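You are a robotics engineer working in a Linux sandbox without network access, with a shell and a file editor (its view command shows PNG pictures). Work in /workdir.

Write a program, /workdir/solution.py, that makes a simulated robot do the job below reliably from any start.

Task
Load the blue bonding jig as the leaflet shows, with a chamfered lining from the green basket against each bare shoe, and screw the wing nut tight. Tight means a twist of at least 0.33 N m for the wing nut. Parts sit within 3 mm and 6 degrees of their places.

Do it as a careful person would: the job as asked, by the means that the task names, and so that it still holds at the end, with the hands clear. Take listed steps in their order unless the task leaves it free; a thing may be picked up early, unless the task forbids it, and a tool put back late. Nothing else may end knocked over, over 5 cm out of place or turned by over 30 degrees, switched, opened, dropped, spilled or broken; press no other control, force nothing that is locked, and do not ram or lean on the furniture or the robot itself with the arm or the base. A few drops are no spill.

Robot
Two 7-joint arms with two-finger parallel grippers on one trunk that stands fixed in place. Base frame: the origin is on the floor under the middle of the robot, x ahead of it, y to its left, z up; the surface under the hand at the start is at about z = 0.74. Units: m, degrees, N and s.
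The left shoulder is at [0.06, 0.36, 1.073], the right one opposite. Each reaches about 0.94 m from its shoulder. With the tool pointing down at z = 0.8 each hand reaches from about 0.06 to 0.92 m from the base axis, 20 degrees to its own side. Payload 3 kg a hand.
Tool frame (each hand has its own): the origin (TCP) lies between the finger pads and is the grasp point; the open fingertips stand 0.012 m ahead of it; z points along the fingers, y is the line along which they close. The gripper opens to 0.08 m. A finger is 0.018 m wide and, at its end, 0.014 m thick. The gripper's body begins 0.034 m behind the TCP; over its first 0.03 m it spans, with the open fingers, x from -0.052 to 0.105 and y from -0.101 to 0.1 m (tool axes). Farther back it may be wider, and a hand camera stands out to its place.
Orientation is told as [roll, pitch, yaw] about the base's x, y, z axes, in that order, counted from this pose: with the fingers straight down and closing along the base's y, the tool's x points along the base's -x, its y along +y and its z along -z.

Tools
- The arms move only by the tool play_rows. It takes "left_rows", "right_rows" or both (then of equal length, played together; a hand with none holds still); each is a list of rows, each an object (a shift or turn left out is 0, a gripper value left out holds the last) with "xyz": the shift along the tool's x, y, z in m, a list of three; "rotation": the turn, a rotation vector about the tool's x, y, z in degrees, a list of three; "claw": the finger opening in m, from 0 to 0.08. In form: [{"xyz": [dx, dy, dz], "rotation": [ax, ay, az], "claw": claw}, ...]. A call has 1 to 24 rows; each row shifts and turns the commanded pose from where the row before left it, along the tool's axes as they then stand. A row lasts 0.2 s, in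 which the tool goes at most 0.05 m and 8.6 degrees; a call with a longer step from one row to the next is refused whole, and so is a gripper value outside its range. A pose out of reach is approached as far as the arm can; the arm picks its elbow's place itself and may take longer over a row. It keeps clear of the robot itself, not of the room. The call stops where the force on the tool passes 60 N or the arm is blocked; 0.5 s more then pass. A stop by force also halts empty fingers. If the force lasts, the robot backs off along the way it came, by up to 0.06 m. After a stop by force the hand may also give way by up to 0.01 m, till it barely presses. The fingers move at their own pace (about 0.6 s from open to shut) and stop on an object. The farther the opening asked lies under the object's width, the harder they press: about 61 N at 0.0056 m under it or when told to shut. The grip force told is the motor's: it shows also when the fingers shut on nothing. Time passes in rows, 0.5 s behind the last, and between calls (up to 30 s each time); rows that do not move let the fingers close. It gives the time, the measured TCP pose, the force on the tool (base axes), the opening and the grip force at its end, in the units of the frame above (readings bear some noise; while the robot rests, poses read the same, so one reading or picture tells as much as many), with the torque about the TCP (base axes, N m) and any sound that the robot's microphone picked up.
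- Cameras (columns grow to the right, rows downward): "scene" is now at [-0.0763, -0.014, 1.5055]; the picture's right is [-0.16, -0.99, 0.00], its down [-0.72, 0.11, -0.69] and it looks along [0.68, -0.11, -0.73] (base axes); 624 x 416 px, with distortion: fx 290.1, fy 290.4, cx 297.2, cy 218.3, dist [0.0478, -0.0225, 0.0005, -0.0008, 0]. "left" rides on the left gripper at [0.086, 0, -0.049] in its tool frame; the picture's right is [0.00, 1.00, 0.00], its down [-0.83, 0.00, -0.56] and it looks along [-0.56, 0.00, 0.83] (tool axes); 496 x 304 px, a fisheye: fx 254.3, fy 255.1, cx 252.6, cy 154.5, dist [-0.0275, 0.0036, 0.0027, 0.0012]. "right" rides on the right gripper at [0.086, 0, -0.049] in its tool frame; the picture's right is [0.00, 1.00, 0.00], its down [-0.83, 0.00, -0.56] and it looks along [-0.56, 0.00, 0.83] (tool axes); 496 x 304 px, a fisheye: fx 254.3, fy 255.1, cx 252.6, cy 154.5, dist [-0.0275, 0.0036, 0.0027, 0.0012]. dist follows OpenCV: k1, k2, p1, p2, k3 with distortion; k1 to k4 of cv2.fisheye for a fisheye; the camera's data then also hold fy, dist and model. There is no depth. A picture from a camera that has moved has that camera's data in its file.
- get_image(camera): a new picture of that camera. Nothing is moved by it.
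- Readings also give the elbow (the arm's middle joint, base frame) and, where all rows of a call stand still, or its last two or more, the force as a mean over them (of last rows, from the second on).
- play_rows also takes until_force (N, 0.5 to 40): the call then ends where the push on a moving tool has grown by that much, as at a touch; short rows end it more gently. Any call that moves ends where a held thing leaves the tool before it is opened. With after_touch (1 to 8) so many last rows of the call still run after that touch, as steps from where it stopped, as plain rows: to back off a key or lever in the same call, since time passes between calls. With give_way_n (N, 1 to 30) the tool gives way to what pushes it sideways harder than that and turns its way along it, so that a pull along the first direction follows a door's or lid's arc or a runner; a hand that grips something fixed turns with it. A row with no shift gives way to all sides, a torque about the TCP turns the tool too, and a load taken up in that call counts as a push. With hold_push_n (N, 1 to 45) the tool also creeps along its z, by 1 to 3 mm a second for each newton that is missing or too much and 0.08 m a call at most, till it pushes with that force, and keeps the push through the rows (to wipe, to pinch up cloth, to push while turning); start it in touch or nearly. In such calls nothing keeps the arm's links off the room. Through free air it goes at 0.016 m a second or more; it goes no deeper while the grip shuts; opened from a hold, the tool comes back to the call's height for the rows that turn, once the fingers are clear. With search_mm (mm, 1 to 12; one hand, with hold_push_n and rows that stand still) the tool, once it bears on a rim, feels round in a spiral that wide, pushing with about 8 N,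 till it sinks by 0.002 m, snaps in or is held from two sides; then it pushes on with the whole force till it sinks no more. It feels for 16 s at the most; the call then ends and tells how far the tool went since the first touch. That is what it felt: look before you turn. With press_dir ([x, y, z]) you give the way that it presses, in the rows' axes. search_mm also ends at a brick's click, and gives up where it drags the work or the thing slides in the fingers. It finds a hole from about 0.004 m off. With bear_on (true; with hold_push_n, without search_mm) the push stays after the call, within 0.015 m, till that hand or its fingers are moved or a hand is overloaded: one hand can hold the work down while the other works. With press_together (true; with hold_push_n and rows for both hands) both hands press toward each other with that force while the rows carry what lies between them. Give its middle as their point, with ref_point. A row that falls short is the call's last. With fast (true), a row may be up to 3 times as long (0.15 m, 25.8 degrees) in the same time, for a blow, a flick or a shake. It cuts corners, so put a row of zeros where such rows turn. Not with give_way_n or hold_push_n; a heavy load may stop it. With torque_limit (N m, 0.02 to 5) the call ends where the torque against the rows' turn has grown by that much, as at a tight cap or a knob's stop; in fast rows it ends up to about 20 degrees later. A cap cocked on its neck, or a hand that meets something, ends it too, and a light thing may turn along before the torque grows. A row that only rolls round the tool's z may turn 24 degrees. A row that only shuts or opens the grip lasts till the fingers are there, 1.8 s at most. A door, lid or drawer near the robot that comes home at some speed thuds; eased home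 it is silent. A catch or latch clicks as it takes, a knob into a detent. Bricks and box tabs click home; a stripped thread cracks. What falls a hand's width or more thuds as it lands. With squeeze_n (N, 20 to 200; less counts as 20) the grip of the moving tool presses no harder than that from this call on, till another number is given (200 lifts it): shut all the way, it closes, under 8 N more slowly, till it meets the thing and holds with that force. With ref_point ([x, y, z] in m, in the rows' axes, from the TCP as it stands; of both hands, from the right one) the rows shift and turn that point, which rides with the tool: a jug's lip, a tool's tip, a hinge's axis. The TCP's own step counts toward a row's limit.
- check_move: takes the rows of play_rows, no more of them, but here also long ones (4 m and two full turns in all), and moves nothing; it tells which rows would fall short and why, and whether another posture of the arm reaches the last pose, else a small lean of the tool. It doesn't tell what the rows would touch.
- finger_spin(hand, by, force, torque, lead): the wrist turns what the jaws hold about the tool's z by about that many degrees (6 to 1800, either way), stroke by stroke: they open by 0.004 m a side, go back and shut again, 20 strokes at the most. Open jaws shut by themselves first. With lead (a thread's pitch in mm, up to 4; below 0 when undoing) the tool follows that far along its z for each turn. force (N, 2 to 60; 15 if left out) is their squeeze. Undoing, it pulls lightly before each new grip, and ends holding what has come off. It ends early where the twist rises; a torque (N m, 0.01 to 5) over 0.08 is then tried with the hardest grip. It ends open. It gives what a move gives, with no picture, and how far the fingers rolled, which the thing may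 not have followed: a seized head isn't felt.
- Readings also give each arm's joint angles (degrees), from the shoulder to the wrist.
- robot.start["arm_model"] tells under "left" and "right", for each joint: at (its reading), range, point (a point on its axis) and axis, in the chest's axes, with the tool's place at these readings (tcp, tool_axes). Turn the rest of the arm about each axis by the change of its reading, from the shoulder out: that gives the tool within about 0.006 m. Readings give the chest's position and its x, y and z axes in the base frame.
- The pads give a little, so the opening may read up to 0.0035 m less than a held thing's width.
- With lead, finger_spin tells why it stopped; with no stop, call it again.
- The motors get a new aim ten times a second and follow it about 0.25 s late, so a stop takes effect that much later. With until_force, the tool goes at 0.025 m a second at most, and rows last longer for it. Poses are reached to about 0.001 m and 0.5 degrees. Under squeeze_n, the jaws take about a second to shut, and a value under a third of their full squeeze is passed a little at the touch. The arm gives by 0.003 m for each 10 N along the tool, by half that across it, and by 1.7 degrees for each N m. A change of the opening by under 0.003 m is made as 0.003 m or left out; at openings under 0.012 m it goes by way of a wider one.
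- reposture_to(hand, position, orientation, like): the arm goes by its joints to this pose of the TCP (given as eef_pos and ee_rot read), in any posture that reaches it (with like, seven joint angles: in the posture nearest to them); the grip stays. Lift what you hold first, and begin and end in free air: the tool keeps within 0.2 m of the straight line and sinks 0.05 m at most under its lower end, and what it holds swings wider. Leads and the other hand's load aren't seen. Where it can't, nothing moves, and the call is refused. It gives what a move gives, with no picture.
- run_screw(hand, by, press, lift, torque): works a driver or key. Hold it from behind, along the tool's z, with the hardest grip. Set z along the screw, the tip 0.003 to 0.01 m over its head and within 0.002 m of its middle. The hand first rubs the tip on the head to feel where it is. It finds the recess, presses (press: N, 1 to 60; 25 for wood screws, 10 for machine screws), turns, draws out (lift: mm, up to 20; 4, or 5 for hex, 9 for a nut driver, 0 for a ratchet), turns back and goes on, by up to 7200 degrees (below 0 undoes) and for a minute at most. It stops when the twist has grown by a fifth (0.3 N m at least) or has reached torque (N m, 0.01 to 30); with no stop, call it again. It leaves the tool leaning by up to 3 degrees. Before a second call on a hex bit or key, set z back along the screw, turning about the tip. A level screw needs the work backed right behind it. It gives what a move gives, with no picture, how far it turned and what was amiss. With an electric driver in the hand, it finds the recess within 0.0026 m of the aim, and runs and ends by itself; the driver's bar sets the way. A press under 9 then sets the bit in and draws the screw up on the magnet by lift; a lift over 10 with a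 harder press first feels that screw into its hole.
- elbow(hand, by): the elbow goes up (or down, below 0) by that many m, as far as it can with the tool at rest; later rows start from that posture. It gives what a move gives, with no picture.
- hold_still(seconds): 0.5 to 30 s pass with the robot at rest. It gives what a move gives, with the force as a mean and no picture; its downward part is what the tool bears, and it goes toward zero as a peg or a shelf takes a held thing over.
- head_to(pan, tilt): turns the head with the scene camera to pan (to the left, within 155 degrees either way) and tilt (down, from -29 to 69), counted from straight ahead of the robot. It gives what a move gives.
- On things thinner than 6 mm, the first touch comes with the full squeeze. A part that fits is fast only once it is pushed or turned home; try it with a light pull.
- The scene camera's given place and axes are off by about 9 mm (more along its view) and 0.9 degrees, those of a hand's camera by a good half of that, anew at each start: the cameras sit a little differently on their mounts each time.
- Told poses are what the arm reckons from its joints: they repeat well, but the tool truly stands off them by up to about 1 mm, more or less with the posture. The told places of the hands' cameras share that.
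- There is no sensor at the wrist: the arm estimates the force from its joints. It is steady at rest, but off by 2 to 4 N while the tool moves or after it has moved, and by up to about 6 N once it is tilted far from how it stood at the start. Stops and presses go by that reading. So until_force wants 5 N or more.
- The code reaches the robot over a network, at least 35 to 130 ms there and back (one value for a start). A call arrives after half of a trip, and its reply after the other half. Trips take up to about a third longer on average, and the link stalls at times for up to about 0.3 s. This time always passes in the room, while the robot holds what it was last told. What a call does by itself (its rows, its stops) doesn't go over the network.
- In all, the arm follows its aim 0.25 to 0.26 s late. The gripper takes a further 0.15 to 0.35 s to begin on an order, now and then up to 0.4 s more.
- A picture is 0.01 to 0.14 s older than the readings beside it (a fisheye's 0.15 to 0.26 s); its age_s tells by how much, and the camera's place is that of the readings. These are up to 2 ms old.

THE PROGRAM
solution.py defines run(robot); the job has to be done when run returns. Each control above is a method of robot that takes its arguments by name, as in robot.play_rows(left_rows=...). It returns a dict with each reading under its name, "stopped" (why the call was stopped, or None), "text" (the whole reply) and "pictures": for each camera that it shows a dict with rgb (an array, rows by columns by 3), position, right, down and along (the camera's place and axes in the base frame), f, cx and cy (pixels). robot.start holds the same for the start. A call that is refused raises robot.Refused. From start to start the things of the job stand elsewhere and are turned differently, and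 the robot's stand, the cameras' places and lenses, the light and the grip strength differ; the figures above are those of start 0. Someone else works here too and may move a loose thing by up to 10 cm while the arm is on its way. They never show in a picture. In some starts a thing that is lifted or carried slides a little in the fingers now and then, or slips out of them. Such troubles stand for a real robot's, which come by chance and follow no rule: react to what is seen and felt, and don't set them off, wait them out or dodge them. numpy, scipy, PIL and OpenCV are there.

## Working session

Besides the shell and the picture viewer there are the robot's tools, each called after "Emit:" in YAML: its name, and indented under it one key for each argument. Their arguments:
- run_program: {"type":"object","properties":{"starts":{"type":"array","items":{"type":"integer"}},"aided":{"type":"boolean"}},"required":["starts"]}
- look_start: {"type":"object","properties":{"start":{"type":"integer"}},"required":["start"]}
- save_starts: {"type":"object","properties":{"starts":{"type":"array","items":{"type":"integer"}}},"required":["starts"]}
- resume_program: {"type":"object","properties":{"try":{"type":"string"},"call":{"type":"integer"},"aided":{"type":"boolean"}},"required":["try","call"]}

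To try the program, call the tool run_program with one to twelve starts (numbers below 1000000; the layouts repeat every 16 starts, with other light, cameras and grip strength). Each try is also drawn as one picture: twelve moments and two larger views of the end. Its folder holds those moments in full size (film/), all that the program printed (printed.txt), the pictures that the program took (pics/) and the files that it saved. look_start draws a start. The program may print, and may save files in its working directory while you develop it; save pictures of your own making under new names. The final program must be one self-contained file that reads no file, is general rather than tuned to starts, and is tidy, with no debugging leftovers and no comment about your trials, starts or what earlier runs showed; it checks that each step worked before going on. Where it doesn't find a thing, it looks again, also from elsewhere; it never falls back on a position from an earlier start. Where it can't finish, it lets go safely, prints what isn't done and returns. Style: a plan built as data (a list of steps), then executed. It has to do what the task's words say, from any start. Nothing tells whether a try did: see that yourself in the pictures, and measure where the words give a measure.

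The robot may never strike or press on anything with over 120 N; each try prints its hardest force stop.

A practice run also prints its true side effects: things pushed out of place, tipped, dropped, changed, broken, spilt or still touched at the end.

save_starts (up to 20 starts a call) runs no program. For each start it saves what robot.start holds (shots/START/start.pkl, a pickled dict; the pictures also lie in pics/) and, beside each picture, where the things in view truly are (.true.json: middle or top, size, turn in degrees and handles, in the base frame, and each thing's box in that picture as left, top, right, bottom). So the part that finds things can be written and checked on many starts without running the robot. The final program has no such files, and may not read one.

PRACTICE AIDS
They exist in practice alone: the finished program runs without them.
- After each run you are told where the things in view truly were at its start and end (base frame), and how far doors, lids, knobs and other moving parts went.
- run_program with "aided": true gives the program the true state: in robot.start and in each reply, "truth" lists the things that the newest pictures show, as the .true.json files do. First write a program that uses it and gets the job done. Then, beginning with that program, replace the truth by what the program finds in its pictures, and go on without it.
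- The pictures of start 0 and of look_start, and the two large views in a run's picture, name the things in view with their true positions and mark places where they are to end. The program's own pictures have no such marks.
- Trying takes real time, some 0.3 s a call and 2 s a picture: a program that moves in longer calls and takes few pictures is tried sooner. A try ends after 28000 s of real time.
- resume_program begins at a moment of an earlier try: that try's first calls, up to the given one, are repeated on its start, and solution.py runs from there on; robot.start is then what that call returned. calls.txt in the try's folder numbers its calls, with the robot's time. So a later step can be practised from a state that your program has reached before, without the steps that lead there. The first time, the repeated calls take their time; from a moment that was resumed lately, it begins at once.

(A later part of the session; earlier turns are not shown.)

```bash
cd /workdir/dev && cat p3_vision.py p4_find.py
```

```text
# ---------------------------------------------------------------- pictures

class View:
    """A picture with its camera; mount corrects the camera's told pose."""

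    def __init__(self, picture, mount=np.eye(4)):
        self.rgb = np.asarray(picture["rgb"], np.float32)
        axes = np.array([picture[k] for k in ("right", "down", "along")], float).T
        self.told = shift(*picture["position"])
        self.told[:3, :3] = Rotation.from_matrix(axes).as_matrix()
        self.pose = self.told @ mount
        self.focal = np.array([picture["f"], picture.get("fy", picture["f"])], float)
        self.centre = np.array([picture["cx"], picture["cy"]], float)
        self.dist = np.array(picture.get("dist", np.zeros(5)), float)
        self.fisheye = picture.get("model") == "fisheye"
        self.usable = np.ones(self.rgb.shape[:2], np.uint8)
        self.usable[:3] = self.usable[-3:] = self.usable[:, :3] = self.usable[:, -3:] = 0
        if self.fisheye:
            rows, cols = np.indices(self.usable.shape)
            self.usable[np.hypot(cols - self.centre[0], rows - self.centre[1]) > 0.95 * self.focal[0]] = 0
        self.fingers, self.fields = [], {}

    def pixels(self, points):
        """Where points given in the camera's frame show in the picture."""
        x, y, z = np.moveaxis(points, -1, 0)
        if self.fisheye:
            off = np.hypot(x, y) + 1e-12
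            angle = np.arctan2(off, z)
            scale = angle * np.polyval([*self.dist[3::-1], 1], angle ** 2) / off
            flat = np.stack([x * scale, y * scale], -1)
        else:
            k1, k2, p1, p2, k3 = self.dist
            x, y = x / np.maximum(z, 1e-6), y / np.maximum(z, 1e-6)
            r2 = np.minimum(x * x + y * y, 2.0)
            scale = np.polyval([k3, k2, k1, 1], r2)
            flat = np.stack([x * scale + 2 * p1 * x * y + p2 * (r2 + 2 * x * x),
                             y * scale + 2 * p2 * x * y + p1 * (r2 + 2 * y * y)], -1)
        return np.clip(flat * self.focal + self.centre, -9999, 9999)

    def project(self, points):
        return self.pixels(carry(inv(self.pose), points))

    def sample(self, pixels, image=None, method=cv2.INTER_CUBIC):
        image = self.rgb if image is None else image
        grid = pixels.astype(np.float32).reshape(len(pixels), -1, 2)
        return cv2.remap(image, grid, None, method).reshape(pixels.shape[:-1] + image.shape[2:])

    def shows(self, pixels):
        return self.sample(pixels, self.usable, cv2.INTER_NEAREST) > 0

    def shows_well(self, point):
        """Whether a point is near and in the middle part of the picture, clear of the fingers."""
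        across, down = self.project(point[None])[0] - self.centre
        return abs(across) < 170 and -115 < down < 55 and np.linalg.norm(point - self.pose[:3, 3]) < 0.35


SIGHT_STEPS = np.r_[np.arange(0.6, 8, 0.6), np.arange(8, 110, 1.5)] * MM


def in_sight(points, eye, bodies):
    """Which points no body (shape, pose) hides from the eye."""
    clear = np.ones(len(points), bool)
    for shape, pose in bodies:
        starts = carry(inv(pose), points)
        rays = carry(inv(pose), eye) - starts
        rays = rays / np.linalg.norm(rays, axis=1)[:, None] + 1e-12
        planes = (shape.box[:, None] - starts) / rays
        entry, leave = np.maximum(planes.min(0).max(1), 0), planes.max(0).min(1)
        test = clear & (entry < leave)
        path = starts[test, None] + rays[test, None] * (entry[test, None] + SIGHT_STEPS)[..., None]
        clear[test] = ~shape.holds(path).any(1)
    return clear


class Match:
    """The edges that a shape should show in a view, each paired with the edge found nearest to it."""
    PITCH = 0.5

    def __init__(self, view, camera, shape, pose, others, reach):
        self.view = view
        to_camera = inv(camera) @ pose
        points, tangents, curve = shape.edges(inv(to_camera)[:3, 3])
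        pixels = view.pixels(carry(to_camera, points))
        keep = view.shows(pixels)
        keep[keep] = in_sight(carry(pose, points[keep]), camera[:3, 3], [(shape, pose), *others])
        self.points, self.tangents, self.curve, pixels = points[keep], tangents[keep], curve[keep], pixels[keep]
        self.count = len(pixels)
        if self.count < 5:
            self.normals, self.targets = np.zeros((self.count, 2)), pixels
            self.weights = self.strength = self.offsets = np.zeros(self.count)
            return
        run = view.pixels(carry(to_camera, self.points + self.tangents * EDGE_STEP * MM)) - pixels
        length = np.linalg.norm(run, axis=1) + 1e-9
        self.normals = np.c_[-run[:, 1], run[:, 0]] / length[:, None]
        self.offsets, self.strength = self.search(pixels, reach)
        self.targets = pixels + self.normals * self.offsets[:, None]
        self.weights = np.clip((self.strength - 1.5) / 6, 0, 1) * np.sqrt(np.minimum(length, 2.0) / 2)
        self.weights *= np.where(self.crowded(pixels), 0.25, 1.0)

    def search(self, pixels, reach):
        """Across each edge point: the offset and strength of the best change of colour."""
        steps = np.arange(-reach - 1.5, reach + 1.6, self.PITCH)
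        probes = pixels[:, None] + self.normals[:, None] * steps[:, None]
        profiles = self.view.sample(probes)
        breaks = np.flatnonzero((np.diff(self.curve) != 0) | (np.linalg.norm(np.diff(pixels, axis=0), axis=1) > 6))
        profiles = np.vstack([uniform_filter1d(p, 5, 0, mode="nearest") for p in np.split(profiles, breaks + 1)])
        change = np.linalg.norm(profiles[:, 4:] + profiles[:, 3:-1] - profiles[:, 1:-3] - profiles[:, :-4], axis=2) / 3
        steps = steps[3:-3]
        left, mid, right = change[:, :-2], change[:, 1:-1], change[:, 2:]
        peaks = np.where((mid >= left) & (mid >= right) & self.view.shows(probes[:, 3:-3]), mid, 0)
        best = np.arange(len(pixels)), np.argmax(np.minimum(peaks, 25) * np.exp(-(steps / reach) ** 2), 1)
        fine = 0.5 * (left[best] - right[best]) / np.minimum(left[best] - 2 * mid[best] + right[best], -1e-6)
        return steps[best[1]] + np.clip(fine, -1, 1) * self.PITCH, peaks[best]

    def crowded(self, pixels):
        """Edge points that have another edge running close beside them."""
        a, b = cKDTree(pixels).query_pairs(2.5, output_type="ndarray").T
        beside = (self.curve[a] != self.curve[b]) & (np.abs(np.sum(self.normals[a] * self.normals[b], 1)) > 0.7)
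        flags = np.zeros(len(pixels), bool)
        flags[a[beside]] = flags[b[beside]] = True
        return flags

    def errors(self, camera, pose):
        pixels = self.view.pixels(carry(inv(camera) @ pose, self.points))
        return np.sum((pixels - self.targets) * self.normals, 1)

    def support(self):
        """The share of the expected edge points that the picture bears out."""
        return float(np.mean((np.abs(self.offsets) < 1.0) & (self.strength > 3.5))) if self.count >= 5 else 0.0


def fit_edges(sightings, spread, reaches):
    """Find the unknowns x (0 expected, spread each) that lay the models' edges on the pictures'.

    sightings(x) lists (view, camera pose, shape, pose, other bodies). Returns x and the last matches.
    """
    spread = np.array(spread, float)
    x = np.zeros(len(spread))
    for reach in reaches:
        matches = [Match(*sighting, reach) for sighting in sightings(x)]
        for _ in range(3):
            errors = lambda y: np.concatenate([m.errors(s[1], s[3]) for m, s in zip(matches, sightings(y))])
            now = errors(x)
            slopes = np.stack([errors(x + 0.01 * step) - now for step in np.eye(len(x))], 1) / 0.01
            weights = np.concatenate([m.weights for m in matches]) ** 2 / (1 + (now / (0.3 * reach)) ** 2) ** 2
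            normal = slopes.T @ (slopes * weights[:, None]) + np.diag(spread ** -2)
            x = x - np.linalg.solve(normal, slopes.T @ (weights * now) + x / spread ** 2)
    return x, [Match(*sighting, 2.0) for sighting in sightings(x)]


def edge_field(rgb, blur, faint=2.5):
    """Per pixel the edge's doubled direction as a vector: long at a clear edge, short at a faint one."""
    smooth = cv2.GaussianBlur(rgb, (0, 0), 0.8)
    gx, gy = (cv2.Sobel(smooth, cv2.CV_32F, *order, scale=0.125) for order in ((1, 0), (0, 1)))
    field = np.dstack([(gx * gx - gy * gy).sum(2), 2 * (gx * gy).sum(2)])
    return cv2.GaussianBlur(field / ((gx * gx + gy * gy).sum(2) + faint ** 2)[..., None], (0, 0), blur)


def doubled_normal(run):
    """The doubled direction, as in edge_field, of edges that run along these picture vectors."""
    angle = 2 * np.arctan2(run[..., 0], -run[..., 1])
    return np.stack([np.cos(angle), np.sin(angle)], -1)


def best_shift(view, shape, poses, shifts, others=(), blur=1.5):
    """Try each pose at each shift (base frame); return the best score and pose."""
    if blur not in view.fields:
        view.fields[blur] = edge_field(view.rgb, blur) * view.usable[..., None]
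    eye, best = view.pose[:3, 3], (-1.0, poses[0])
    for pose in poses:
        points, tangents, _ = shape.edges(carry(inv(pose), eye))
        points, tangents = carry(pose, points[::2]), tangents[::2] @ pose[:3, :3].T
        keep = in_sight(points, eye, [(shape, pose), *others]) & view.shows(view.project(points))
        keep = np.flatnonzero(keep)[::1 + keep.sum() // 200]
        if len(keep) < 8:
            continue
        wanted = doubled_normal(view.project(points[keep] + tangents[keep] * MM) - view.project(points[keep]))
        found = view.sample(view.project(points[keep] + shifts[:, None]), view.fields[blur], cv2.INTER_LINEAR)
        scores = np.einsum("spk,pk->s", found, wanted) / len(keep)
        if scores.max() > best[0]:
            best = float(scores.max()), shift(*shifts[scores.argmax()]) @ pose
    return best


def grid(*spans, step=1.0):
    """All shifts (m) within these spans (mm) along x, y and z."""
    return np.array(list(itertools.product(*(np.arange(-s, s + step / 2, step) for s in spans)))) * MM


# ---------------------------------------------------------------- finding things

class Map:
    """A square of cells on the table, rows along the base's y and columns along its x."""

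    def __init__(self, centre, half, cell):
        self.cell = cell
        steps = np.arange(-round(half / cell), round(half / cell) + 1) * cell
        self.xy = np.stack(np.meshgrid(centre[0] + steps, centre[1] + steps), -1)

    def picture(self, view, height):
        """The view laid on a level plane, and where it shows that plane."""
        pixels = view.project(np.dstack([self.xy, np.full(self.xy.shape[:2], height)]))
        return view.sample(pixels, method=cv2.INTER_LINEAR), view.shows(pixels)

    def place(self, col_row):
        return self.xy[0, 0] + np.asarray(col_row, float) * self.cell


def tints(rgb, grey):
    """Brightness, yellowness (blue below 0) and redness (green below 0) against a grey, as logarithms."""
    r, g, b = np.moveaxis(np.log((np.maximum(rgb, 0) + 4) / (grey + 4)), -1, 0)
    return np.stack([(r + g + b) / 3, (r + g) / 2 - b, r - g], -1)


def tinted_map(view, area, height):
    image, shown = area.picture(view, height)
    image = cv2.GaussianBlur(image, (0, 0), 1.2)
    return tints(image, np.median(image[shown], 0) if shown.any() else 1.0) * shown[..., None]


def find_blue_plate(view, area, height):
    """The pose of the largest filled square of blue (its heading modulo 90 degrees), or None."""
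    light, yellow, red = np.moveaxis(tinted_map(view, area, height), -1, 0)
    blue = np.clip(-yellow - red / 2 - np.abs(red) / 2, -0.1, 0.45).astype(np.float32)
    size = round(1.6 * PLATE * MM / area.cell)
    filled = cv2.blur(blue, (size, size))
    row, col = np.unravel_index(filled.argmax(), filled.shape)
    if filled[row, col] < 0.1:
        return None
    mask = cv2.morphologyEx((blue > 0.55 * filled[row, col]).astype(np.uint8), cv2.MORPH_OPEN, np.ones((3, 3)))
    mask[np.linalg.norm(area.xy - area.xy[row, col], axis=2) > 0.13] = 0
    mask = cv2.morphologyEx(mask, cv2.MORPH_CLOSE, np.ones((size // 6, size // 6)))
    outlines = cv2.findContours(mask, cv2.RETR_EXTERNAL, cv2.CHAIN_APPROX_NONE)[0]
    if not outlines:
        return None
    middle, sides, angle = cv2.minAreaRect(max(outlines, key=cv2.contourArea))
    if not all(0.12 < side * area.cell < 0.18 for side in sides):
        return None
    return shift(*area.place(middle), height) @ turn(z=wrap(angle, 90))


def find_boards(view, area, table, beyond):
    """Clouds of points for the white boards that lean back behind the work."""
    light, yellow, red = np.moveaxis(tinted_map(view, area, table), -1, 0)
    white = ((light > 0.5) & (np.abs(yellow) < 0.25) & (np.abs(red) < 0.17)).astype(np.uint8)
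    white = cv2.morphologyEx(white, cv2.MORPH_OPEN, np.ones((7, 7)))
    white = cv2.morphologyEx(white, cv2.MORPH_CLOSE, np.ones((19, 19)))
    foot, clouds = view.pose[:2, 3], []
    for outline in cv2.findContours(white, cv2.RETR_EXTERNAL, cv2.CHAIN_APPROX_SIMPLE)[0]:
        hull = area.place(cv2.approxPolyDP(cv2.convexHull(outline), 3, True)[:, 0]) - foot
        if cv2.contourArea(outline) * area.cell ** 2 < 0.012 or np.linalg.norm(hull, axis=1).min() < beyond:
            continue
        bearings = np.arctan2(hull[:, 1], hull[:, 0])
        front = np.argmax(bearings - np.roll(bearings, -1))
        start, end = hull[front] + foot, hull[(front + 1) % len(hull)] + foot
        length = np.linalg.norm(end - start)
        run = (end - start) / length
        back = np.array([-run[1], run[0]])
        clouds.append([[*(start + s * run + 0.42 * h * back), table + h]
                       for s in np.arange(-0.08, length + 0.08, 0.012) for h in np.arange(0, 0.28, 0.012)])
    return [np.array(cloud) for cloud in clouds]


def scan(view, area, shape, tint, rest, height, yaws, count):
    """The poses at which the shape's outline from above, and its tint against the ground, best fit the view."""
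    eye = carry(rest, shape.middle) + 10 * UP
    points, tangents, _ = shape.edges(carry(inv(rest), eye))
    points, tangents = carry(rest, points), tangents @ rest[:3, :3].T
    keep = in_sight(points, eye, [(shape, rest)]) & (np.abs(tangents[:, 2]) < 0.9)
    points, tangents = points[keep], tangents[keep]
    flat = cKDTree(points[:, :2]).query_ball_point(points[:, :2], 0.7 * MM)
    keep = np.array([points[near, 2].max() < z + MM for near, z in zip(flat, points[:, 2])])
    points, tangents = points[keep], tangents[keep]
    across = 2 * MM * np.cross(UP, tangents) / np.linalg.norm(tangents[:, :2], axis=1)[:, None]
    below = lambda p: 1.0 * ~in_sight(p * [1, 1, 0] - MM * UP, eye, [(shape, rest)])
    inward = below(points + across) - below(points - across)
    middle = np.r_[eye[:2], 0]
    points = points - middle
    reach = int((np.linalg.norm(points[:, :2], axis=1).max() + 2 * MM) / area.cell) + 2
    layers = np.round((points[:, 2].max() - points[:, 2]) / (7 * MM))

    def correlate(image, places, weights):
        cols, rows = np.round(places[:, :2] / area.cell).astype(int).T + reach
        kernel = np.zeros((2 * reach + 1, 2 * reach + 1), np.float32)
        np.add.at(kernel, (rows, cols), weights)
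        return cv2.filter2D(image.astype(np.float32), -1, kernel, borderType=cv2.BORDER_REPLICATE)

    outline, colour = np.zeros((2, len(yaws)) + area.xy.shape[:2], np.float32)
    for layer in np.unique(layers):
        these = layers == layer
        image, shown = area.picture(view, height + points[these, 2].mean())
        field = edge_field(image, 1.0) * cv2.erode(shown.astype(np.uint8), np.ones((7, 7)))[..., None]
        tinted = tints(image, 100.0) @ tint * shown
        for i, yaw in enumerate(yaws):
            at, side = carry(turn(z=yaw), points[these]), carry(turn(z=yaw), across[these])
            wanted = doubled_normal(carry(turn(z=yaw), tangents[these]))
            outline[i] += sum(correlate(field[..., k], at, wanted[:, k]) for k in (0, 1)) / len(points)
            colour[i] += correlate(tinted, np.r_[at + side, at - side],
                                   np.r_[inward[these], -inward[these]]) / np.abs(inward).sum()
    scores = outline + np.minimum(colour, 1.0)
    best, found = scores.max(0), []
    for _ in range(count):
        at = np.unravel_index(best.argmax(), best.shape)
        found.append(shift(*area.xy[at], height) @ turn(z=yaws[scores[:, at[0], at[1]].argmax()]) @ shift(*-middle) @ rest)
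        best[np.linalg.norm(area.xy - area.xy[at], axis=2) < 0.028] = -9
    return found


def colours(view, shape, pose, others):
    """The tints of a thing in a view, and those of the ground close round it."""
    eye, cloud = view.pose[:3, 3], carry(pose, shape.cloud)
    floor = cloud[:, 2].min() - MM
    shadow = (eye + (cloud - eye) * ((floor - eye[2]) / (cloud[:, 2:] - eye[2])))[:, :2]
    low, high = shadow.min(0) - 6 * MM, shadow.max(0) + 6 * MM
    points = np.stack(np.meshgrid(*np.linspace(low, high, 45).T, floor), -1).reshape(-1, 3)
    points = points[view.shows(view.project(points)) & in_sight(points, eye, view.fingers)]
    covered = ~in_sight(points, eye, [(shape, pose)])
    if min(covered.sum(), (~covered).sum()) < 10:
        return np.zeros((2, 3))
    seen = tints(view.sample(view.project(points)), 100.0)
    return np.array([np.median(seen[covered], 0), np.median(seen[~covered], 0)])


def about(point, motion):
    """A motion given in the base's axes, made about a point."""
    return shift(*point) @ motion @ shift(*-np.asarray(point))


def refine(view, shape, pose, others, spread, reaches=(3, 2, 1.5)):
    """Fit one thing in one view; spread is its freedom in the base's axes. Returns its pose and the match."""
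    middle = carry(pose, shape.middle)
    moved = lambda x: about(middle, nudge(x)) @ pose
    x, (match,) = fit_edges(lambda x: [(view, view.pose, shape, moved(x), [*others, *view.fingers])], spread, reaches)
    return moved(x), match


def spot_jig(view, guess, others, quarters):
    """The support for the jig's pose as one view has it, and that pose."""
    found = []
    for quarter in quarters:
        poses = [guess @ shift(z=z * MM) @ turn(z=quarter + a) for z in (-8, 0, 8) for a in (-3, 0, 3)]
        pose = best_shift(view, JIG, poses, grid(24, 24, 0, step=2), others + view.fingers, blur=2)[1]
        pose, match = refine(view, JIG, pose, others, [10, 10, 10, 2, 2, 3], (6, 4, 3, 2))
        found.append((match.support(), pose))
    return max(found, key=lambda f: f[0])


def calibrate(views, spotted):
    """From the jig spotted in several views and from the fingers: the camera's mount and the jig's pose."""
    seen = [inv(view.pose) @ pose for view, pose in zip(views, spotted)]

    def solve(anchor):
        gaps = lambda x: np.r_[anchor(nudge(x[:6])), np.ravel([
            as_six(inv(spotted[0] @ nudge(x[6:])) @ view.told @ nudge(x[:6]) @ pose) * [1, 1, 1, 2, 2, 2]
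            for view, pose in zip(views, seen)])]
        x = least_squares(gaps, np.zeros(12), loss="soft_l1", f_scale=0.5).x
        return nudge(x[:6]), spotted[0] @ nudge(x[6:])

    rough = solve(lambda mount: as_six(mount) / [20, 20, 30, 4, 4, 4])[0]
    x = fit_edges(lambda x: [(view, view.told @ rough, FINGER, view.tool @ nudge(x) @ inv(view.tool) @ finger, [])
                             for view in views for _, finger in view.fingers], [1, 1, 2, 0.4, 0.4, 1], (8, 6, 4, 3, 2, 1.5))[0]
    camera = inv(views[0].tool) @ views[0].told
    return solve(lambda mount: as_six(camera @ mount @ inv(camera @ rough) @ nudge(x)) * [4, 4, 4, 1.5, 1.5, 4])
```

```bash
cd /workdir/dev && cat p5_hand.py p6_kinds.py
```

```text
# ---------------------------------------------------------------- the hands

DOWN = turn(y=180)
FINGERTIP, OPEN = 12.0, 80.0
FINGER_BOXES = np.array([[(-9, 0, -4), (9, 14, 12)], [(-10, 6, -13), (10, 21, -4)], [(-10.5, 11, -36), (10.5, 26, -13)]])
BODY_BOXES = np.array([[(-19, -102, -116), (19, 102, -34)], [(-31, -80, -105), (31, 80, -70)],
                       [(-53, -18, -82), (-28, 18, -44)], [(72, -14, -84), (110, 14, -49)],
                       [(25, -6, -98), (80, 6, -68)], [(-50, -50, -280), (50, 90, -105)]])
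STRIDE, LOADED_STRIDE, NEAR_STRIDE, CREEP, SWING = 40.0, 25.0, 10.0, 1.7, 8.0
TOUCH = 8.0


class Trouble(Exception):
    """An attempt that has to be given up and made anew."""


def tool_pose(point, yaw, pitch=0.0, roll=0.0):
    return shift(*point) @ turn(z=yaw) @ turn(y=pitch) @ turn(x=roll) @ DOWN


def raised(pose, by):
    return shift(z=by * MM) @ pose


def yaw_and_tilt(pose):
    """A tool's orientation as a heading and a tilt (rotation vector) from pointing down at that heading."""
    level = pose @ DOWN
    yaw = np.degrees(np.arctan2(level[1, 0] - level[0, 1], level[0, 0] + level[1, 1]))
    return yaw, as_six(turn(z=-yaw) @ level)[3:]


def hand_boxes(opening, narrowest=None):
    """Boxes (tool frame) round the hand, with the room that its fingers sweep between two openings."""
    finger = FINGER_BOXES + np.array([[0, opening if narrowest is None else narrowest, 0], [0, opening, 0]]) / 2
    return np.concatenate([finger, np.sort(finger * [1, -1, 1], 1), BODY_BOXES]) * MM


def lowest(pose, boxes):
    """The height of the boxes' lowest corner."""
    return pose[2, 3] + (boxes * pose[2, :3]).min(1).sum(1).min()


def gap(pose, boxes, points):
    """The least distance (mm, 40 at most) from the points to the boxes."""
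    points = carry(inv(pose), points)
    points = points[np.all((points > boxes.min((0, 1)) - 0.04) & (points < boxes.max((0, 1)) + 0.04), 1)]
    beyond = np.maximum(np.maximum(boxes[:, :1] - points, points - boxes[:, 1:]), 0)
    return np.sqrt(np.einsum("bpk,bpk->bp", beyond, beyond).min(initial=0.04 ** 2)) / MM


def crowding(pose, boxes, clouds):
    """How close the boxes come to the clouds (points, margin); infinite inside a margin."""
    cost = 0.0
    for points, margin in clouds:
        spare = gap(pose, boxes, points) / margin - 1
        if spare < 0:
            return np.inf
        cost += 2 * np.exp(-1.5 * spare)
    return cost


def cheapest(options, extra):
    """Of the options (cost, item) the one that costs least together with extra(item); (inf, None) if none does."""
    best = np.inf, None
    for cost, item in sorted(options, key=lambda option: option[0]):
        if cost >= best[0]:
            break
        cost += extra(item)
        if cost < best[0]:
            best = cost, item
    return best


class Hand:
    """One arm: its readings, the pose it was last told to take (aim), its camera and its moves."""

    def __init__(self, robot, side):
        self.robot, self.side, self.sign = robot, side, 1 if side == "left" else -1
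        start = robot.start
        self.shoulder = np.add(start["chest position"], start["arm_model"][side]["point"][1])
        self.read(start)
        self.aim = self.pose
        self.camera = inv(self.pose) @ View(start["pictures"][side]).told
        self.mount, self.calibrated = np.eye(4), False
        self.park = tool_pose((0.30, 0.66 * self.sign, 1.08), 50 * self.sign)

    def read(self, reply):
        roll, pitch, yaw = reply[self.side + "_ee_rot"]
        self.pose = tool_pose(reply[self.side + "_eef_pos"], yaw, pitch, roll)
        self.opening = reply[self.side + "_grip_width"] / MM
        self.force = np.array(reply[self.side + "_ft_force"])
        self.moment = np.array(reply[self.side + "_moment"])

    def stretch(self, pose):
        """The distance from the shoulder to the wrist."""
        axis = pose[:3, 2]
        flange = pose[:3, 3] - 0.207 * axis - self.shoulder
        return np.hypot(flange @ axis, np.linalg.norm(flange - (flange @ axis) * axis) - 0.088)

    def bearing(self, point):
        return np.degrees(np.arctan2(point[1] - self.shoulder[1], point[0] - self.shoulder[0]))

    def twist(self, pose):
        """The tool's heading against the arm's, counted from the middle of the wrist's range."""
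        return wrap(yaw_and_tilt(pose)[0] - self.bearing(pose[:3, 3] - 0.207 * pose[:3, 2]) + 55 * self.sign)

    def strain(self, pose, slack=0.0):
        """How awkward a pose is for this arm; infinite out of its reach."""
        stretch, twist, across = self.stretch(pose), abs(self.twist(pose)), -self.sign * self.bearing(pose[:3, 3])
        if not 0.225 - slack * MM < stretch < 0.708 + slack * MM or twist > 170 + slack or across > 60 + slack / 2:
            return np.inf
        return (50 * max(stretch - 0.66, 0.28 - stretch, 0) + 0.15 * max(twist - 145, 0) + 0.004 * twist
                + 0.1 * max(across - 45, 0))

    def path(self, start, goal, stride):
        """The poses, one a row, from start to goal; the heading goes round the way that the wrist allows."""
        (yaw, tilt), (end_yaw, end_tilt) = yaw_and_tilt(start), yaw_and_tilt(goal)
        swing, way = wrap(end_yaw - yaw), goal[:3, 3] - start[:3, 3]
        if abs(swing) > 10 or np.linalg.norm(way[:2]) > 0.05:
            free = self.twist(goal) - self.twist(start) + self.bearing(goal[:3, 3]) - self.bearing(start[:3, 3])
            swing += 360 * round((free - swing) / 360)
        count = int(max(np.linalg.norm(way) / (stride * MM), (abs(swing) + np.linalg.norm(end_tilt - tilt)) / SWING)) + 1
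        return [shift(*(start[:3, 3] + part * way)) @ turn(z=yaw + part * swing)
                @ turn(*(tilt + part * (end_tilt - tilt))) @ DOWN for part in np.arange(1, count + 1) / count]

    def play(self, poses, opening=None, **options):
        """Play the poses as rows; returns why they were stopped, or None."""
        for first in range(0, len(poses), 24):
            rows = []
            for pose in poses[first:first + 24]:
                step, self.aim = as_six(inv(self.aim) @ pose), pose
                rows.append({"xyz": (step[:3] * MM).tolist(), "rotation": step[3:].tolist()})
                if opening is not None:
                    rows[-1]["claw"] = float(np.clip(opening, 0, OPEN) * MM)
            reply = self.robot.play_rows(**{self.side + "_rows": rows}, **options)
            self.read(reply)
            if reply["stopped"]:
                self.aim = self.pose
                return reply["stopped"]
        off = as_six(inv(self.aim) @ self.pose)
        if np.linalg.norm(off[:3]) > 8 or np.linalg.norm(off[3:]) > 4:
            self.aim = self.pose
            return "the arm fell short"
        return None

    def move(self, *goals, stride=STRIDE, opening=None):
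        """Go through free air by straight lines, coming to rest at each goal; the aim is kept from drifting off."""
        poses = [self.aim]
        for goal in goals:
            if np.abs(as_six(inv(poses[-1]) @ goal)).max() > 0.05:
                poses += self.path(poses[-1], goal, stride) + [goal]
        stopped = self.play(poses[1:] or poses, opening)
        if stopped:
            raise Trouble(f"the {self.side} arm was held up: {stopped}")
        if len(poses) > 5:
            self.aim = self.aim @ nudge(0.6 * as_six(inv(self.aim) @ self.pose))

    def trim(self, goal, within=0.35):
        """Go to a goal close by, and take up what the arm's dead band leaves."""
        for gain in (1.0, 0.8, 0.8):
            off = as_six(inv(self.pose) @ goal)
            if np.hypot(*off[:2]) < within and abs(off[2]) < 2 * within and np.abs(off[3:]).max() < 1.2 * within:
                return
            self.move(self.aim @ nudge(gain * off), stride=NEAR_STRIDE)

    def lower(self, by, until=TOUCH):
        """Creep straight down; returns how much of the way (mm) is left where something was touched."""
        start, end = self.aim, self.pose[2, 3] - by * MM
        stopped = self.play(self.path(start, raised(start, -by), CREEP), until_force=until)
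        if stopped and "row's line" in stopped:
            self.aim = raised(start, (self.pose[2, 3] - start[2, 3]) / MM)
        return (self.pose[2, 3] - end) / MM if stopped else 0.0

    def roll(self, by, step=23.0, lead=0.0, **options):
        """Turn clockwise about the fingers' axis, advancing by lead (mm) for each full turn."""
        angles = np.linspace(0, by, int(abs(by) / step) + 2)[1:]
        return self.play([self.aim @ shift(z=lead * MM * a / 360) @ turn(z=a) for a in angles], **options)

    def grip(self, opening, **options):
        self.play([self.aim], opening, **options)

    def look(self):
        view = View(self.robot.get_image(camera=self.side)["pictures"][self.side], self.mount)
        view.tool = view.told @ inv(self.camera)
        view.fingers = [(FINGER, view.tool @ turn(z=side) @ shift(y=self.opening * MM / 2)) for side in (0, 180)]
        return view

    def looking_at(self, target, distance, yaw, pitch):
        """The tool's pose with the target straight before its camera."""
        pose = tool_pose((0, 0, 0), yaw, pitch)
        return shift(*(target - carry(pose @ self.camera @ self.mount, (0, 0, distance)))) @ pose


# ---------------------------------------------------------------- the parts and the plan

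@dataclass(frozen=True)
class Grip:
    """A hold on a part (mm, degrees)."""
    place: tuple                    # of the fingertips, in the part's frame
    yaw: float                      # the tool's heading there
    width: float                    # the opening with the part between the pads
    opening: float                  # the opening before the grip
    cost: float = 0.0

    @property
    def loose(self):
        return min(max(self.width + 7, 14), OPEN)

    def pose(self, pitch=0.0, roll=0.0):
        """The tool's pose in the part's frame; the fingertips' lowest corner stays near the grip's height."""
        place = (self.place + 6 * abs(np.sin(np.radians(pitch))) * UP) * MM
        return tool_pose(place, self.yaw, pitch, roll) @ shift(z=-FINGERTIP * MM)


@dataclass(eq=False)
class Kind:
    """A sort of part: how it looks, how it is gripped and how it is let go (mm, degrees)."""
    name: str
    shape: Shape
    period: float                   # it looks the same after this turn; 0 if it is round
    hues: tuple                     # the ranges of its yellowness and redness
    tint: tuple                     # weights of the tints in which it stands out from the ground
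    grips: tuple = ()
    entry: float = 0.0              # the height over its seat at which it can first touch the jig
    fall: float = 0.0               # the greatest height over its seat at which it may be let go
    pitches: tuple = (0, 8, -8, 16, -16, 24, 32)
    rolls: tuple = (0,)
    floors: tuple = (0,)            # the heights over the table at which it is looked for

    def spins(self):
        return np.arange(0, 360, self.period or 15)


@dataclass(eq=False)
class Part:
    kind: Kind
    pose: np.ndarray
    quality: float = 0.0

    @property
    def middle(self):
        return carry(self.pose, self.kind.shape.middle)

    @property
    def body(self):
        return self.kind.shape, self.pose


GREY, ORANGE, BRASS = ((-0.2, 0.28), (-0.2, 0.17)), ((0.2, 0.9), (0.0, 0.45)), ((0.38, 1.7), (-0.08, 0.4))
SHOES = Kind("shoe", SHOE, 360, GREY, (0.2, 0, 0),
             [Grip((30.3, 0, z), yaw, 76.0, OPEN, cost) for z, cost in ((10.5, 0), (14.5, 1.5)) for yaw in (0, 180)],
             entry=16.1, fall=9.5)
RINGS = Kind("clamp ring", RING, 0, GREY, (-0.4, 0, 0), [Grip((0, 57.6, 7), yaw, 6.3, 24) for yaw in (0, 180)],
             entry=19.5, fall=17)
LININGS = Kind("lining", LINING, 360, ORANGE, (0, 0.6, 1.4), [Grip((51.7, 0, 12), yaw, 4.5, 22) for yaw in (90, 270)],
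               entry=19.5, fall=11.5, pitches=(0, 6, 12, 18, -6), floors=(3,),
               rolls=(0, 5, -5, 10, -10, 14, -14, 18, -18, 23, -23))
CONES = Kind("spreader cone", CONE, 0, GREY, (0, 0, 0), [Grip((0, 0, 18.5), 0, 29.5, 44)], entry=44.2, fall=20)
WASHERS = Kind("washer", WASHER, 0, GREY, (-0.2, -0.3, 0),
               [Grip((0, 0, -2.5), 0, 29.0, 44), Grip((0, 0, 1.2), 0, 29.0, 44, cost=4)],
               entry=18.2, fall=9, floors=(12, 0))
BY_THE_HUB, BY_THE_WINGS = Grip((0, 0, 3), 0, 20.3, 36), Grip((0, 0, 8), 90, 48.6, 62, cost=1)
NUTS = Kind("wing nut", NUT, 180, BRASS, (0, 1.2, 0), [BY_THE_HUB, BY_THE_WINGS], entry=14.2)
BASKETS = Kind("basket", BASKET, 180, ((-9, 9), (-9, 9)), (0, 0, 0))

CONE_SEAT, WASHER_SEAT, NUT_SEAT, THREAD_LENGTH, PITCH = 7.0, 33.3, 37.0, 10.0, 1.5
TIGHT = 0.8
ROUND_THE_JIG = [turn(z=station) for station in STATIONS]
ON_THE_WASHER = [shift(z=NUT_SEAT * MM) @ turn(z=angle) for angle in range(0, 180, 15)]

PLAN = [
    ("find the jig", "get_bearings"),
    ("find the parts", "take_stock"),
    ("put the first shoe on its pins", "load", SHOES, ROUND_THE_JIG),
    ("put the second shoe on its pins", "load", SHOES, ROUND_THE_JIG),
    ("put the third shoe on its pins", "load", SHOES, ROUND_THE_JIG),
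    ("lay the clamp ring round the shoes", "load", RINGS, [shift()]),
    ("stand the first lining between a shoe and the ring", "load", LININGS, ROUND_THE_JIG),
    ("stand the second lining between a shoe and the ring", "load", LININGS, ROUND_THE_JIG),
    ("stand the third lining between a shoe and the ring", "load", LININGS, ROUND_THE_JIG),
    ("put the spreader cone on the stud", "load", CONES, [shift(z=CONE_SEAT * MM)]),
    ("put the washer on the cone", "load", WASHERS, [shift(z=WASHER_SEAT * MM)]),
    ("start the wing nut on its thread", "start_thread", NUTS, ON_THE_WASHER),
    ("screw the wing nut tight", "tighten"),
]
```

```bash
cd /workdir/dev && cat p7_bench.py
```

```text
# ---------------------------------------------------------------- what is known of the bench

TABLE_GUESS, BASKET_FLOOR, GOOD, FAIR = 0.74, 3.0, 1.17, 0.92
BASKET_WALLS = MM * np.vstack(
    [np.c_[wall, np.full(len(wall), z)] for z in (10, 25, 40, 55, 66, 76)
     for wall in [np.vstack(rounded(116 + z * 0.32, 70 + z * 0.3, 25))[::7]]]
    + [np.c_[rim, np.full(len(rim), z)] for z in (66, 76) for rim in [np.vstack(rounded(147, 100, 28))[::7]]])


def level(pose):
    return shift(*pose[:3, 3]) @ turn(z=heading(pose))


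def misfit(kind, pose, wanted):
    """How far a part is from a pose: the distance of its middle (mm) and the angle (degrees) that matters."""
    off = inv(wanted) @ pose
    angle = np.hypot(lean(off), wrap(heading(off), kind.period) if kind.period else 0)
    return np.linalg.norm(carry(off, kind.shape.middle) - kind.shape.middle) / MM, angle


class Bench:
    """The jig, the table, the parts on both, and the other things that the hands must keep off."""

    def __init__(self):
        self.jig, self.table, self.basket, self.rest = None, TABLE_GUESS, None, None
        self.boards, self.loose, self.placed, self.vacated = [], [], [], []

    def set_jig(self, pose):
        self.jig, self.table = level(pose), pose[2, 3] - (PLATE_THICK + 0.4) * MM

    def bodies(self, without=None):
        """What may hide a thing from a camera."""
        return [(JIG, self.jig)] + [part.body for part in self.placed + self.loose if part is not without]

    def clouds(self, without=None, margin=0.0):
        """What a hand must keep off, each with its margin; the jig with its load comes last."""
        clouds = [(board, 12.0) for board in self.boards]
        if self.basket:
            clouds.append((carry(self.basket.pose, BASKET_WALLS), 4.0))
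        if self.rest is not None:
            clouds.append((carry(self.rest, REST.cloud), 0.7))
        clouds += [(carry(p.pose, p.kind.shape.cloud), 1.5) for p in self.loose if p is not without]
        work = [carry(self.jig, JIG.cloud)] + [carry(p.pose, p.kind.shape.cloud) for p in self.placed if p is not without]
        return [(points, max(least, margin)) for points, least in clouds + [(np.vstack(work), 0.7)]]

    def in_basket(self, point):
        return bool(self.basket) and bool(np.all(np.abs(carry(inv(self.basket.pose), point)[:2]) < [0.125, 0.08]))

    def judge(self, view, kind, pose, match, others):
        """The part at a fitted pose with the quality of its fit, which is 0 if too little shows or its hue is wrong."""
        thing, ground = colours(view, kind.shape, pose, others)
        outline = best_shift(view, kind.shape, [pose], np.zeros((1, 3)), [*others, *view.fingers], 1.0)[0]
        standing_out = np.dot(kind.tint, thing - ground)
        right_hue = all(low < hue < high for hue, (low, high) in zip(thing[1:], kind.hues))
        if match.count < 0.35 * len(kind.shape.points) or not right_hue or (kind.hues != GREY and standing_out < 0.25 * any(kind.tint)):
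            return Part(kind, pose)
        return Part(kind, pose, match.support() + outline + 0.5 * np.clip(standing_out, 0, 1))

    def examine(self, view, kind, guess, span, others):
        """Fit a resting part within span (mm) of a guess."""
        middle = carry(guess, kind.shape.middle)
        turns = (0, -6, 6, -12, 12) if kind.period and kind is not BASKETS else (0,)
        pose = best_shift(view, kind.shape, [about(middle, turn(z=a)) @ guess for a in turns],
                          grid(span, span, 0, step=span / 8), [*others, *view.fingers], 1.0)[1]
        pose, match = refine(view, kind.shape, pose, others, [3, 3, 0.4, 0.01, 0.01, 4 if kind.period else 0.01])
        return self.judge(view, kind, pose, match, others)

    def notice(self, view, kind):
        """Add the parts of this kind that a view shows lying about."""
        centre = view.pose[:3, 3] + view.pose[:3, 2] * (self.table - view.pose[2, 3]) / view.pose[2, 2]
        area = Map(centre, 0.27, 0.004 if kind is BASKETS else 0.0015)
        yaws = np.arange(0, kind.period, {LININGS: 7.5, SHOES: 7.5, BASKETS: 3}.get(kind, 15)) if kind.period else [0]
        found = []
        for floor in kind.floors:
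            for guess in scan(view, area, kind.shape, kind.tint, np.eye(4), self.table + floor * MM, yaws,
                              {LININGS: 6, SHOES: 5, BASKETS: 1}.get(kind, 3)):
                if kind is LININGS and not self.in_basket(carry(guess, kind.shape.middle)):
                    guess = raised(guess, -floor)
                found.append(self.examine(view, kind, guess, 12, []))
        for part in sorted(found, key=lambda p: -p.quality):
            if part.quality > GOOD and np.linalg.norm(part.middle - view.pose[:3, 3]) < 0.42:
                self.add(part)
                if kind is WASHERS and part in self.loose:
                    self.see_rest(view, part)

    def add(self, part):
        """Keep a sighting, unless a better one or the loaded jig has its place."""
        if part.kind is BASKETS:
            self.basket = part
            return
        apart = lambda other: np.linalg.norm((other.middle - part.middle)[:2])
        rivals = [other for other in self.loose if apart(other) < 0.022]
        rank = lambda p: p.quality + (p.kind is CONES)
        if np.linalg.norm((part.middle - self.jig[:3, 3])[:2]) > 0.065 and all(rank(o) < rank(part) for o in rivals):
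            self.loose = [other for other in self.loose if other not in rivals] + [part]

    def see_rest(self, view, washer):
        """Fit the rest under a washer; without one, the washer lies on the table."""
        others = [washer.body]
        poses = [shift(*washer.pose[:2, 3], self.table) @ turn(z=yaw) for yaw in range(0, 180, 6)]
        pose = best_shift(view, REST, poses, grid(4, 4, 0, step=2), others + view.fingers)[1]
        pose, match = refine(view, REST, pose, others, [2, 2, 0.4, 0.01, 0.01, 3])
        if match.support() > 0.55:
            self.rest = pose

    def jig_in(self, view, others):
        """The jig as this view has it, which takes up the arm's error at this pose."""
        others = [part.body for part in self.placed + self.loose] + others
        pose, match = refine(view, JIG, self.jig, others, [1.0, 1.0, 0.5, 0.15, 0.15, 0.3], (4, 3, 2, 1.5))
        return pose if match.count > 150 and match.support() > 0.45 else self.jig

    def known(self, kind):
        if kind is BASKETS:
            return [self.basket] if self.basket.quality else []
        return [part for part in self.loose if part.kind is kind]

    def forget(self, kind):
        self.loose = [part for part in self.loose if part.kind is not kind]

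    def take(self, part):
        self.loose.remove(part)
        if abs(part.pose[2, 3] - self.table) < 2 * MM:
            self.vacated.append(np.r_[part.middle[:2], self.table])

    def behind_boards(self, point):
        return any(cKDTree(board[:, :2]).query(point[:2])[0] < 0.02 or
                   np.cross(board[-1] - board[0], point - board[0])[2] > 0 for board in
                   (b[b[:, 2] < self.table + MM] for b in self.boards))

    def free_seats(self, kind, seats):
        seats = [self.jig @ seat for seat in seats]
        return [seat for seat in seats if all(misfit(kind, p.pose, seat)[0] > 15 for p in self.placed if p.kind is kind)]

    def free_spots(self, kind):
        """Places that parts were taken from, with room for a part of this kind; those near the jig first."""
        taken = cKDTree(np.vstack([points for points, _ in self.clouds()])[:, :2])
        radius = np.linalg.norm((kind.shape.points - kind.shape.middle)[:, :2], axis=1).max()
        spots = [spot for spot in self.vacated if taken.query(spot[:2])[0] > radius + 0.008]
        return sorted(spots, key=lambda spot: np.linalg.norm(spot - self.jig[:3, 3]))

    def look_again(self, view, part):
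        """Bring a part's pose up to date; if it is gone, forget it and note what the view shows in its stead."""
        kind = part.kind
        seen = self.examine(view, kind, part.pose, 10, self.bodies(without=part))
        print("DBG again", kind.name, round(seen.quality, 2), as_six(inv(part.pose) @ seen.pose))
        if seen.quality > FAIR:
            part.pose, part.quality = seen.pose, seen.quality
            if kind is WASHERS:
                self.see_rest(view, part)
            return True
        self.loose.remove(part)
        self.notice(view, kind)
        return False

    def look_closely(self, view, part):
        pose, match = refine(view, part.kind.shape, part.pose, self.bodies(without=part),
                             [1, 1, 0.3, 0.01, 0.01, 1 if part.kind.period else 0.01])
        print("DBG close", round(match.support(), 2), match.count, as_six(inv(part.pose) @ pose))
        if match.support() > 0.5:
            part.pose = pose
        return match.support() > 0.5

    def held_in(self, view, kind, held):
        """The pose of a part in the fingers, which it may have slid or turned in."""
        shape, tool = kind.shape, view.tool
        pad = tool @ shift(z=8 * MM)
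        slid = lambda x, pose: pad @ nudge(x) @ inv(pad) @ pose
        poses = [slid([0, 0, 0, 0, angle, 0], tool @ held) for angle in (0, -5, 5, -10, 10, -18, 18)]
        shifts = grid(5, 1, 5) @ tool[:3, :3].T
        fits = []
        for start in (tool @ held, best_shift(view, shape, poses, shifts, view.fingers, 1.0)[1]):
            x, (match,) = fit_edges(lambda x: [(view, view.pose, shape, slid(x, start), view.fingers)],
                                    [1.0, 0.4, 0.7, 1.5, 2.0, 1.5], (4, 3, 2, 1.5))
            fits.append((match.support() + 0.06 * (not fits), slid(x, start)))
            print("DBG held", round(match.support(), 2), match.count, as_six(inv(pad) @ slid(x, start) @ inv(tool @ held) @ pad))
        support, pose = max(fits, key=lambda fit: fit[0])
        if support < 0.45:
            raise Trouble(f"the {kind.name} is not seen in the fingers")
        return inv(tool) @ pose

    def seated_in(self, view, kind, seat):
        """The part near a seat as a view shows it, and how far it is from that seat."""
        others = self.bodies()
        if kind is NUTS:
            turned = best_shift(view, NUT, [seat @ turn(z=a) for a in range(0, 180, 4)], grid(2, 2, 2), others + view.fingers)[1]
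            seat = seat @ turn(z=heading(inv(seat) @ turned))
        error = level(self.jig_in(view, [(kind.shape, seat)])) @ inv(self.jig)
        view.pose = inv(error) @ view.pose
        fits = []
        for start in (seat, best_shift(view, kind.shape, [seat], grid(4, 4, 6) + 5 * MM * UP, others + view.fingers, 1.0)[1]):
            pose, match = refine(view, kind.shape, start, others, [1.5, 1.5, 1.5, 2, 2, 2 if kind.period else 0.01], (4, 3, 2, 1.5))
            fits.append(Part(kind, pose, match.support()))
        part = max(fits, key=lambda fit: fit.quality + 0.03 * (fit is fits[0]))
        return part, misfit(kind, part.pose, seat)
```

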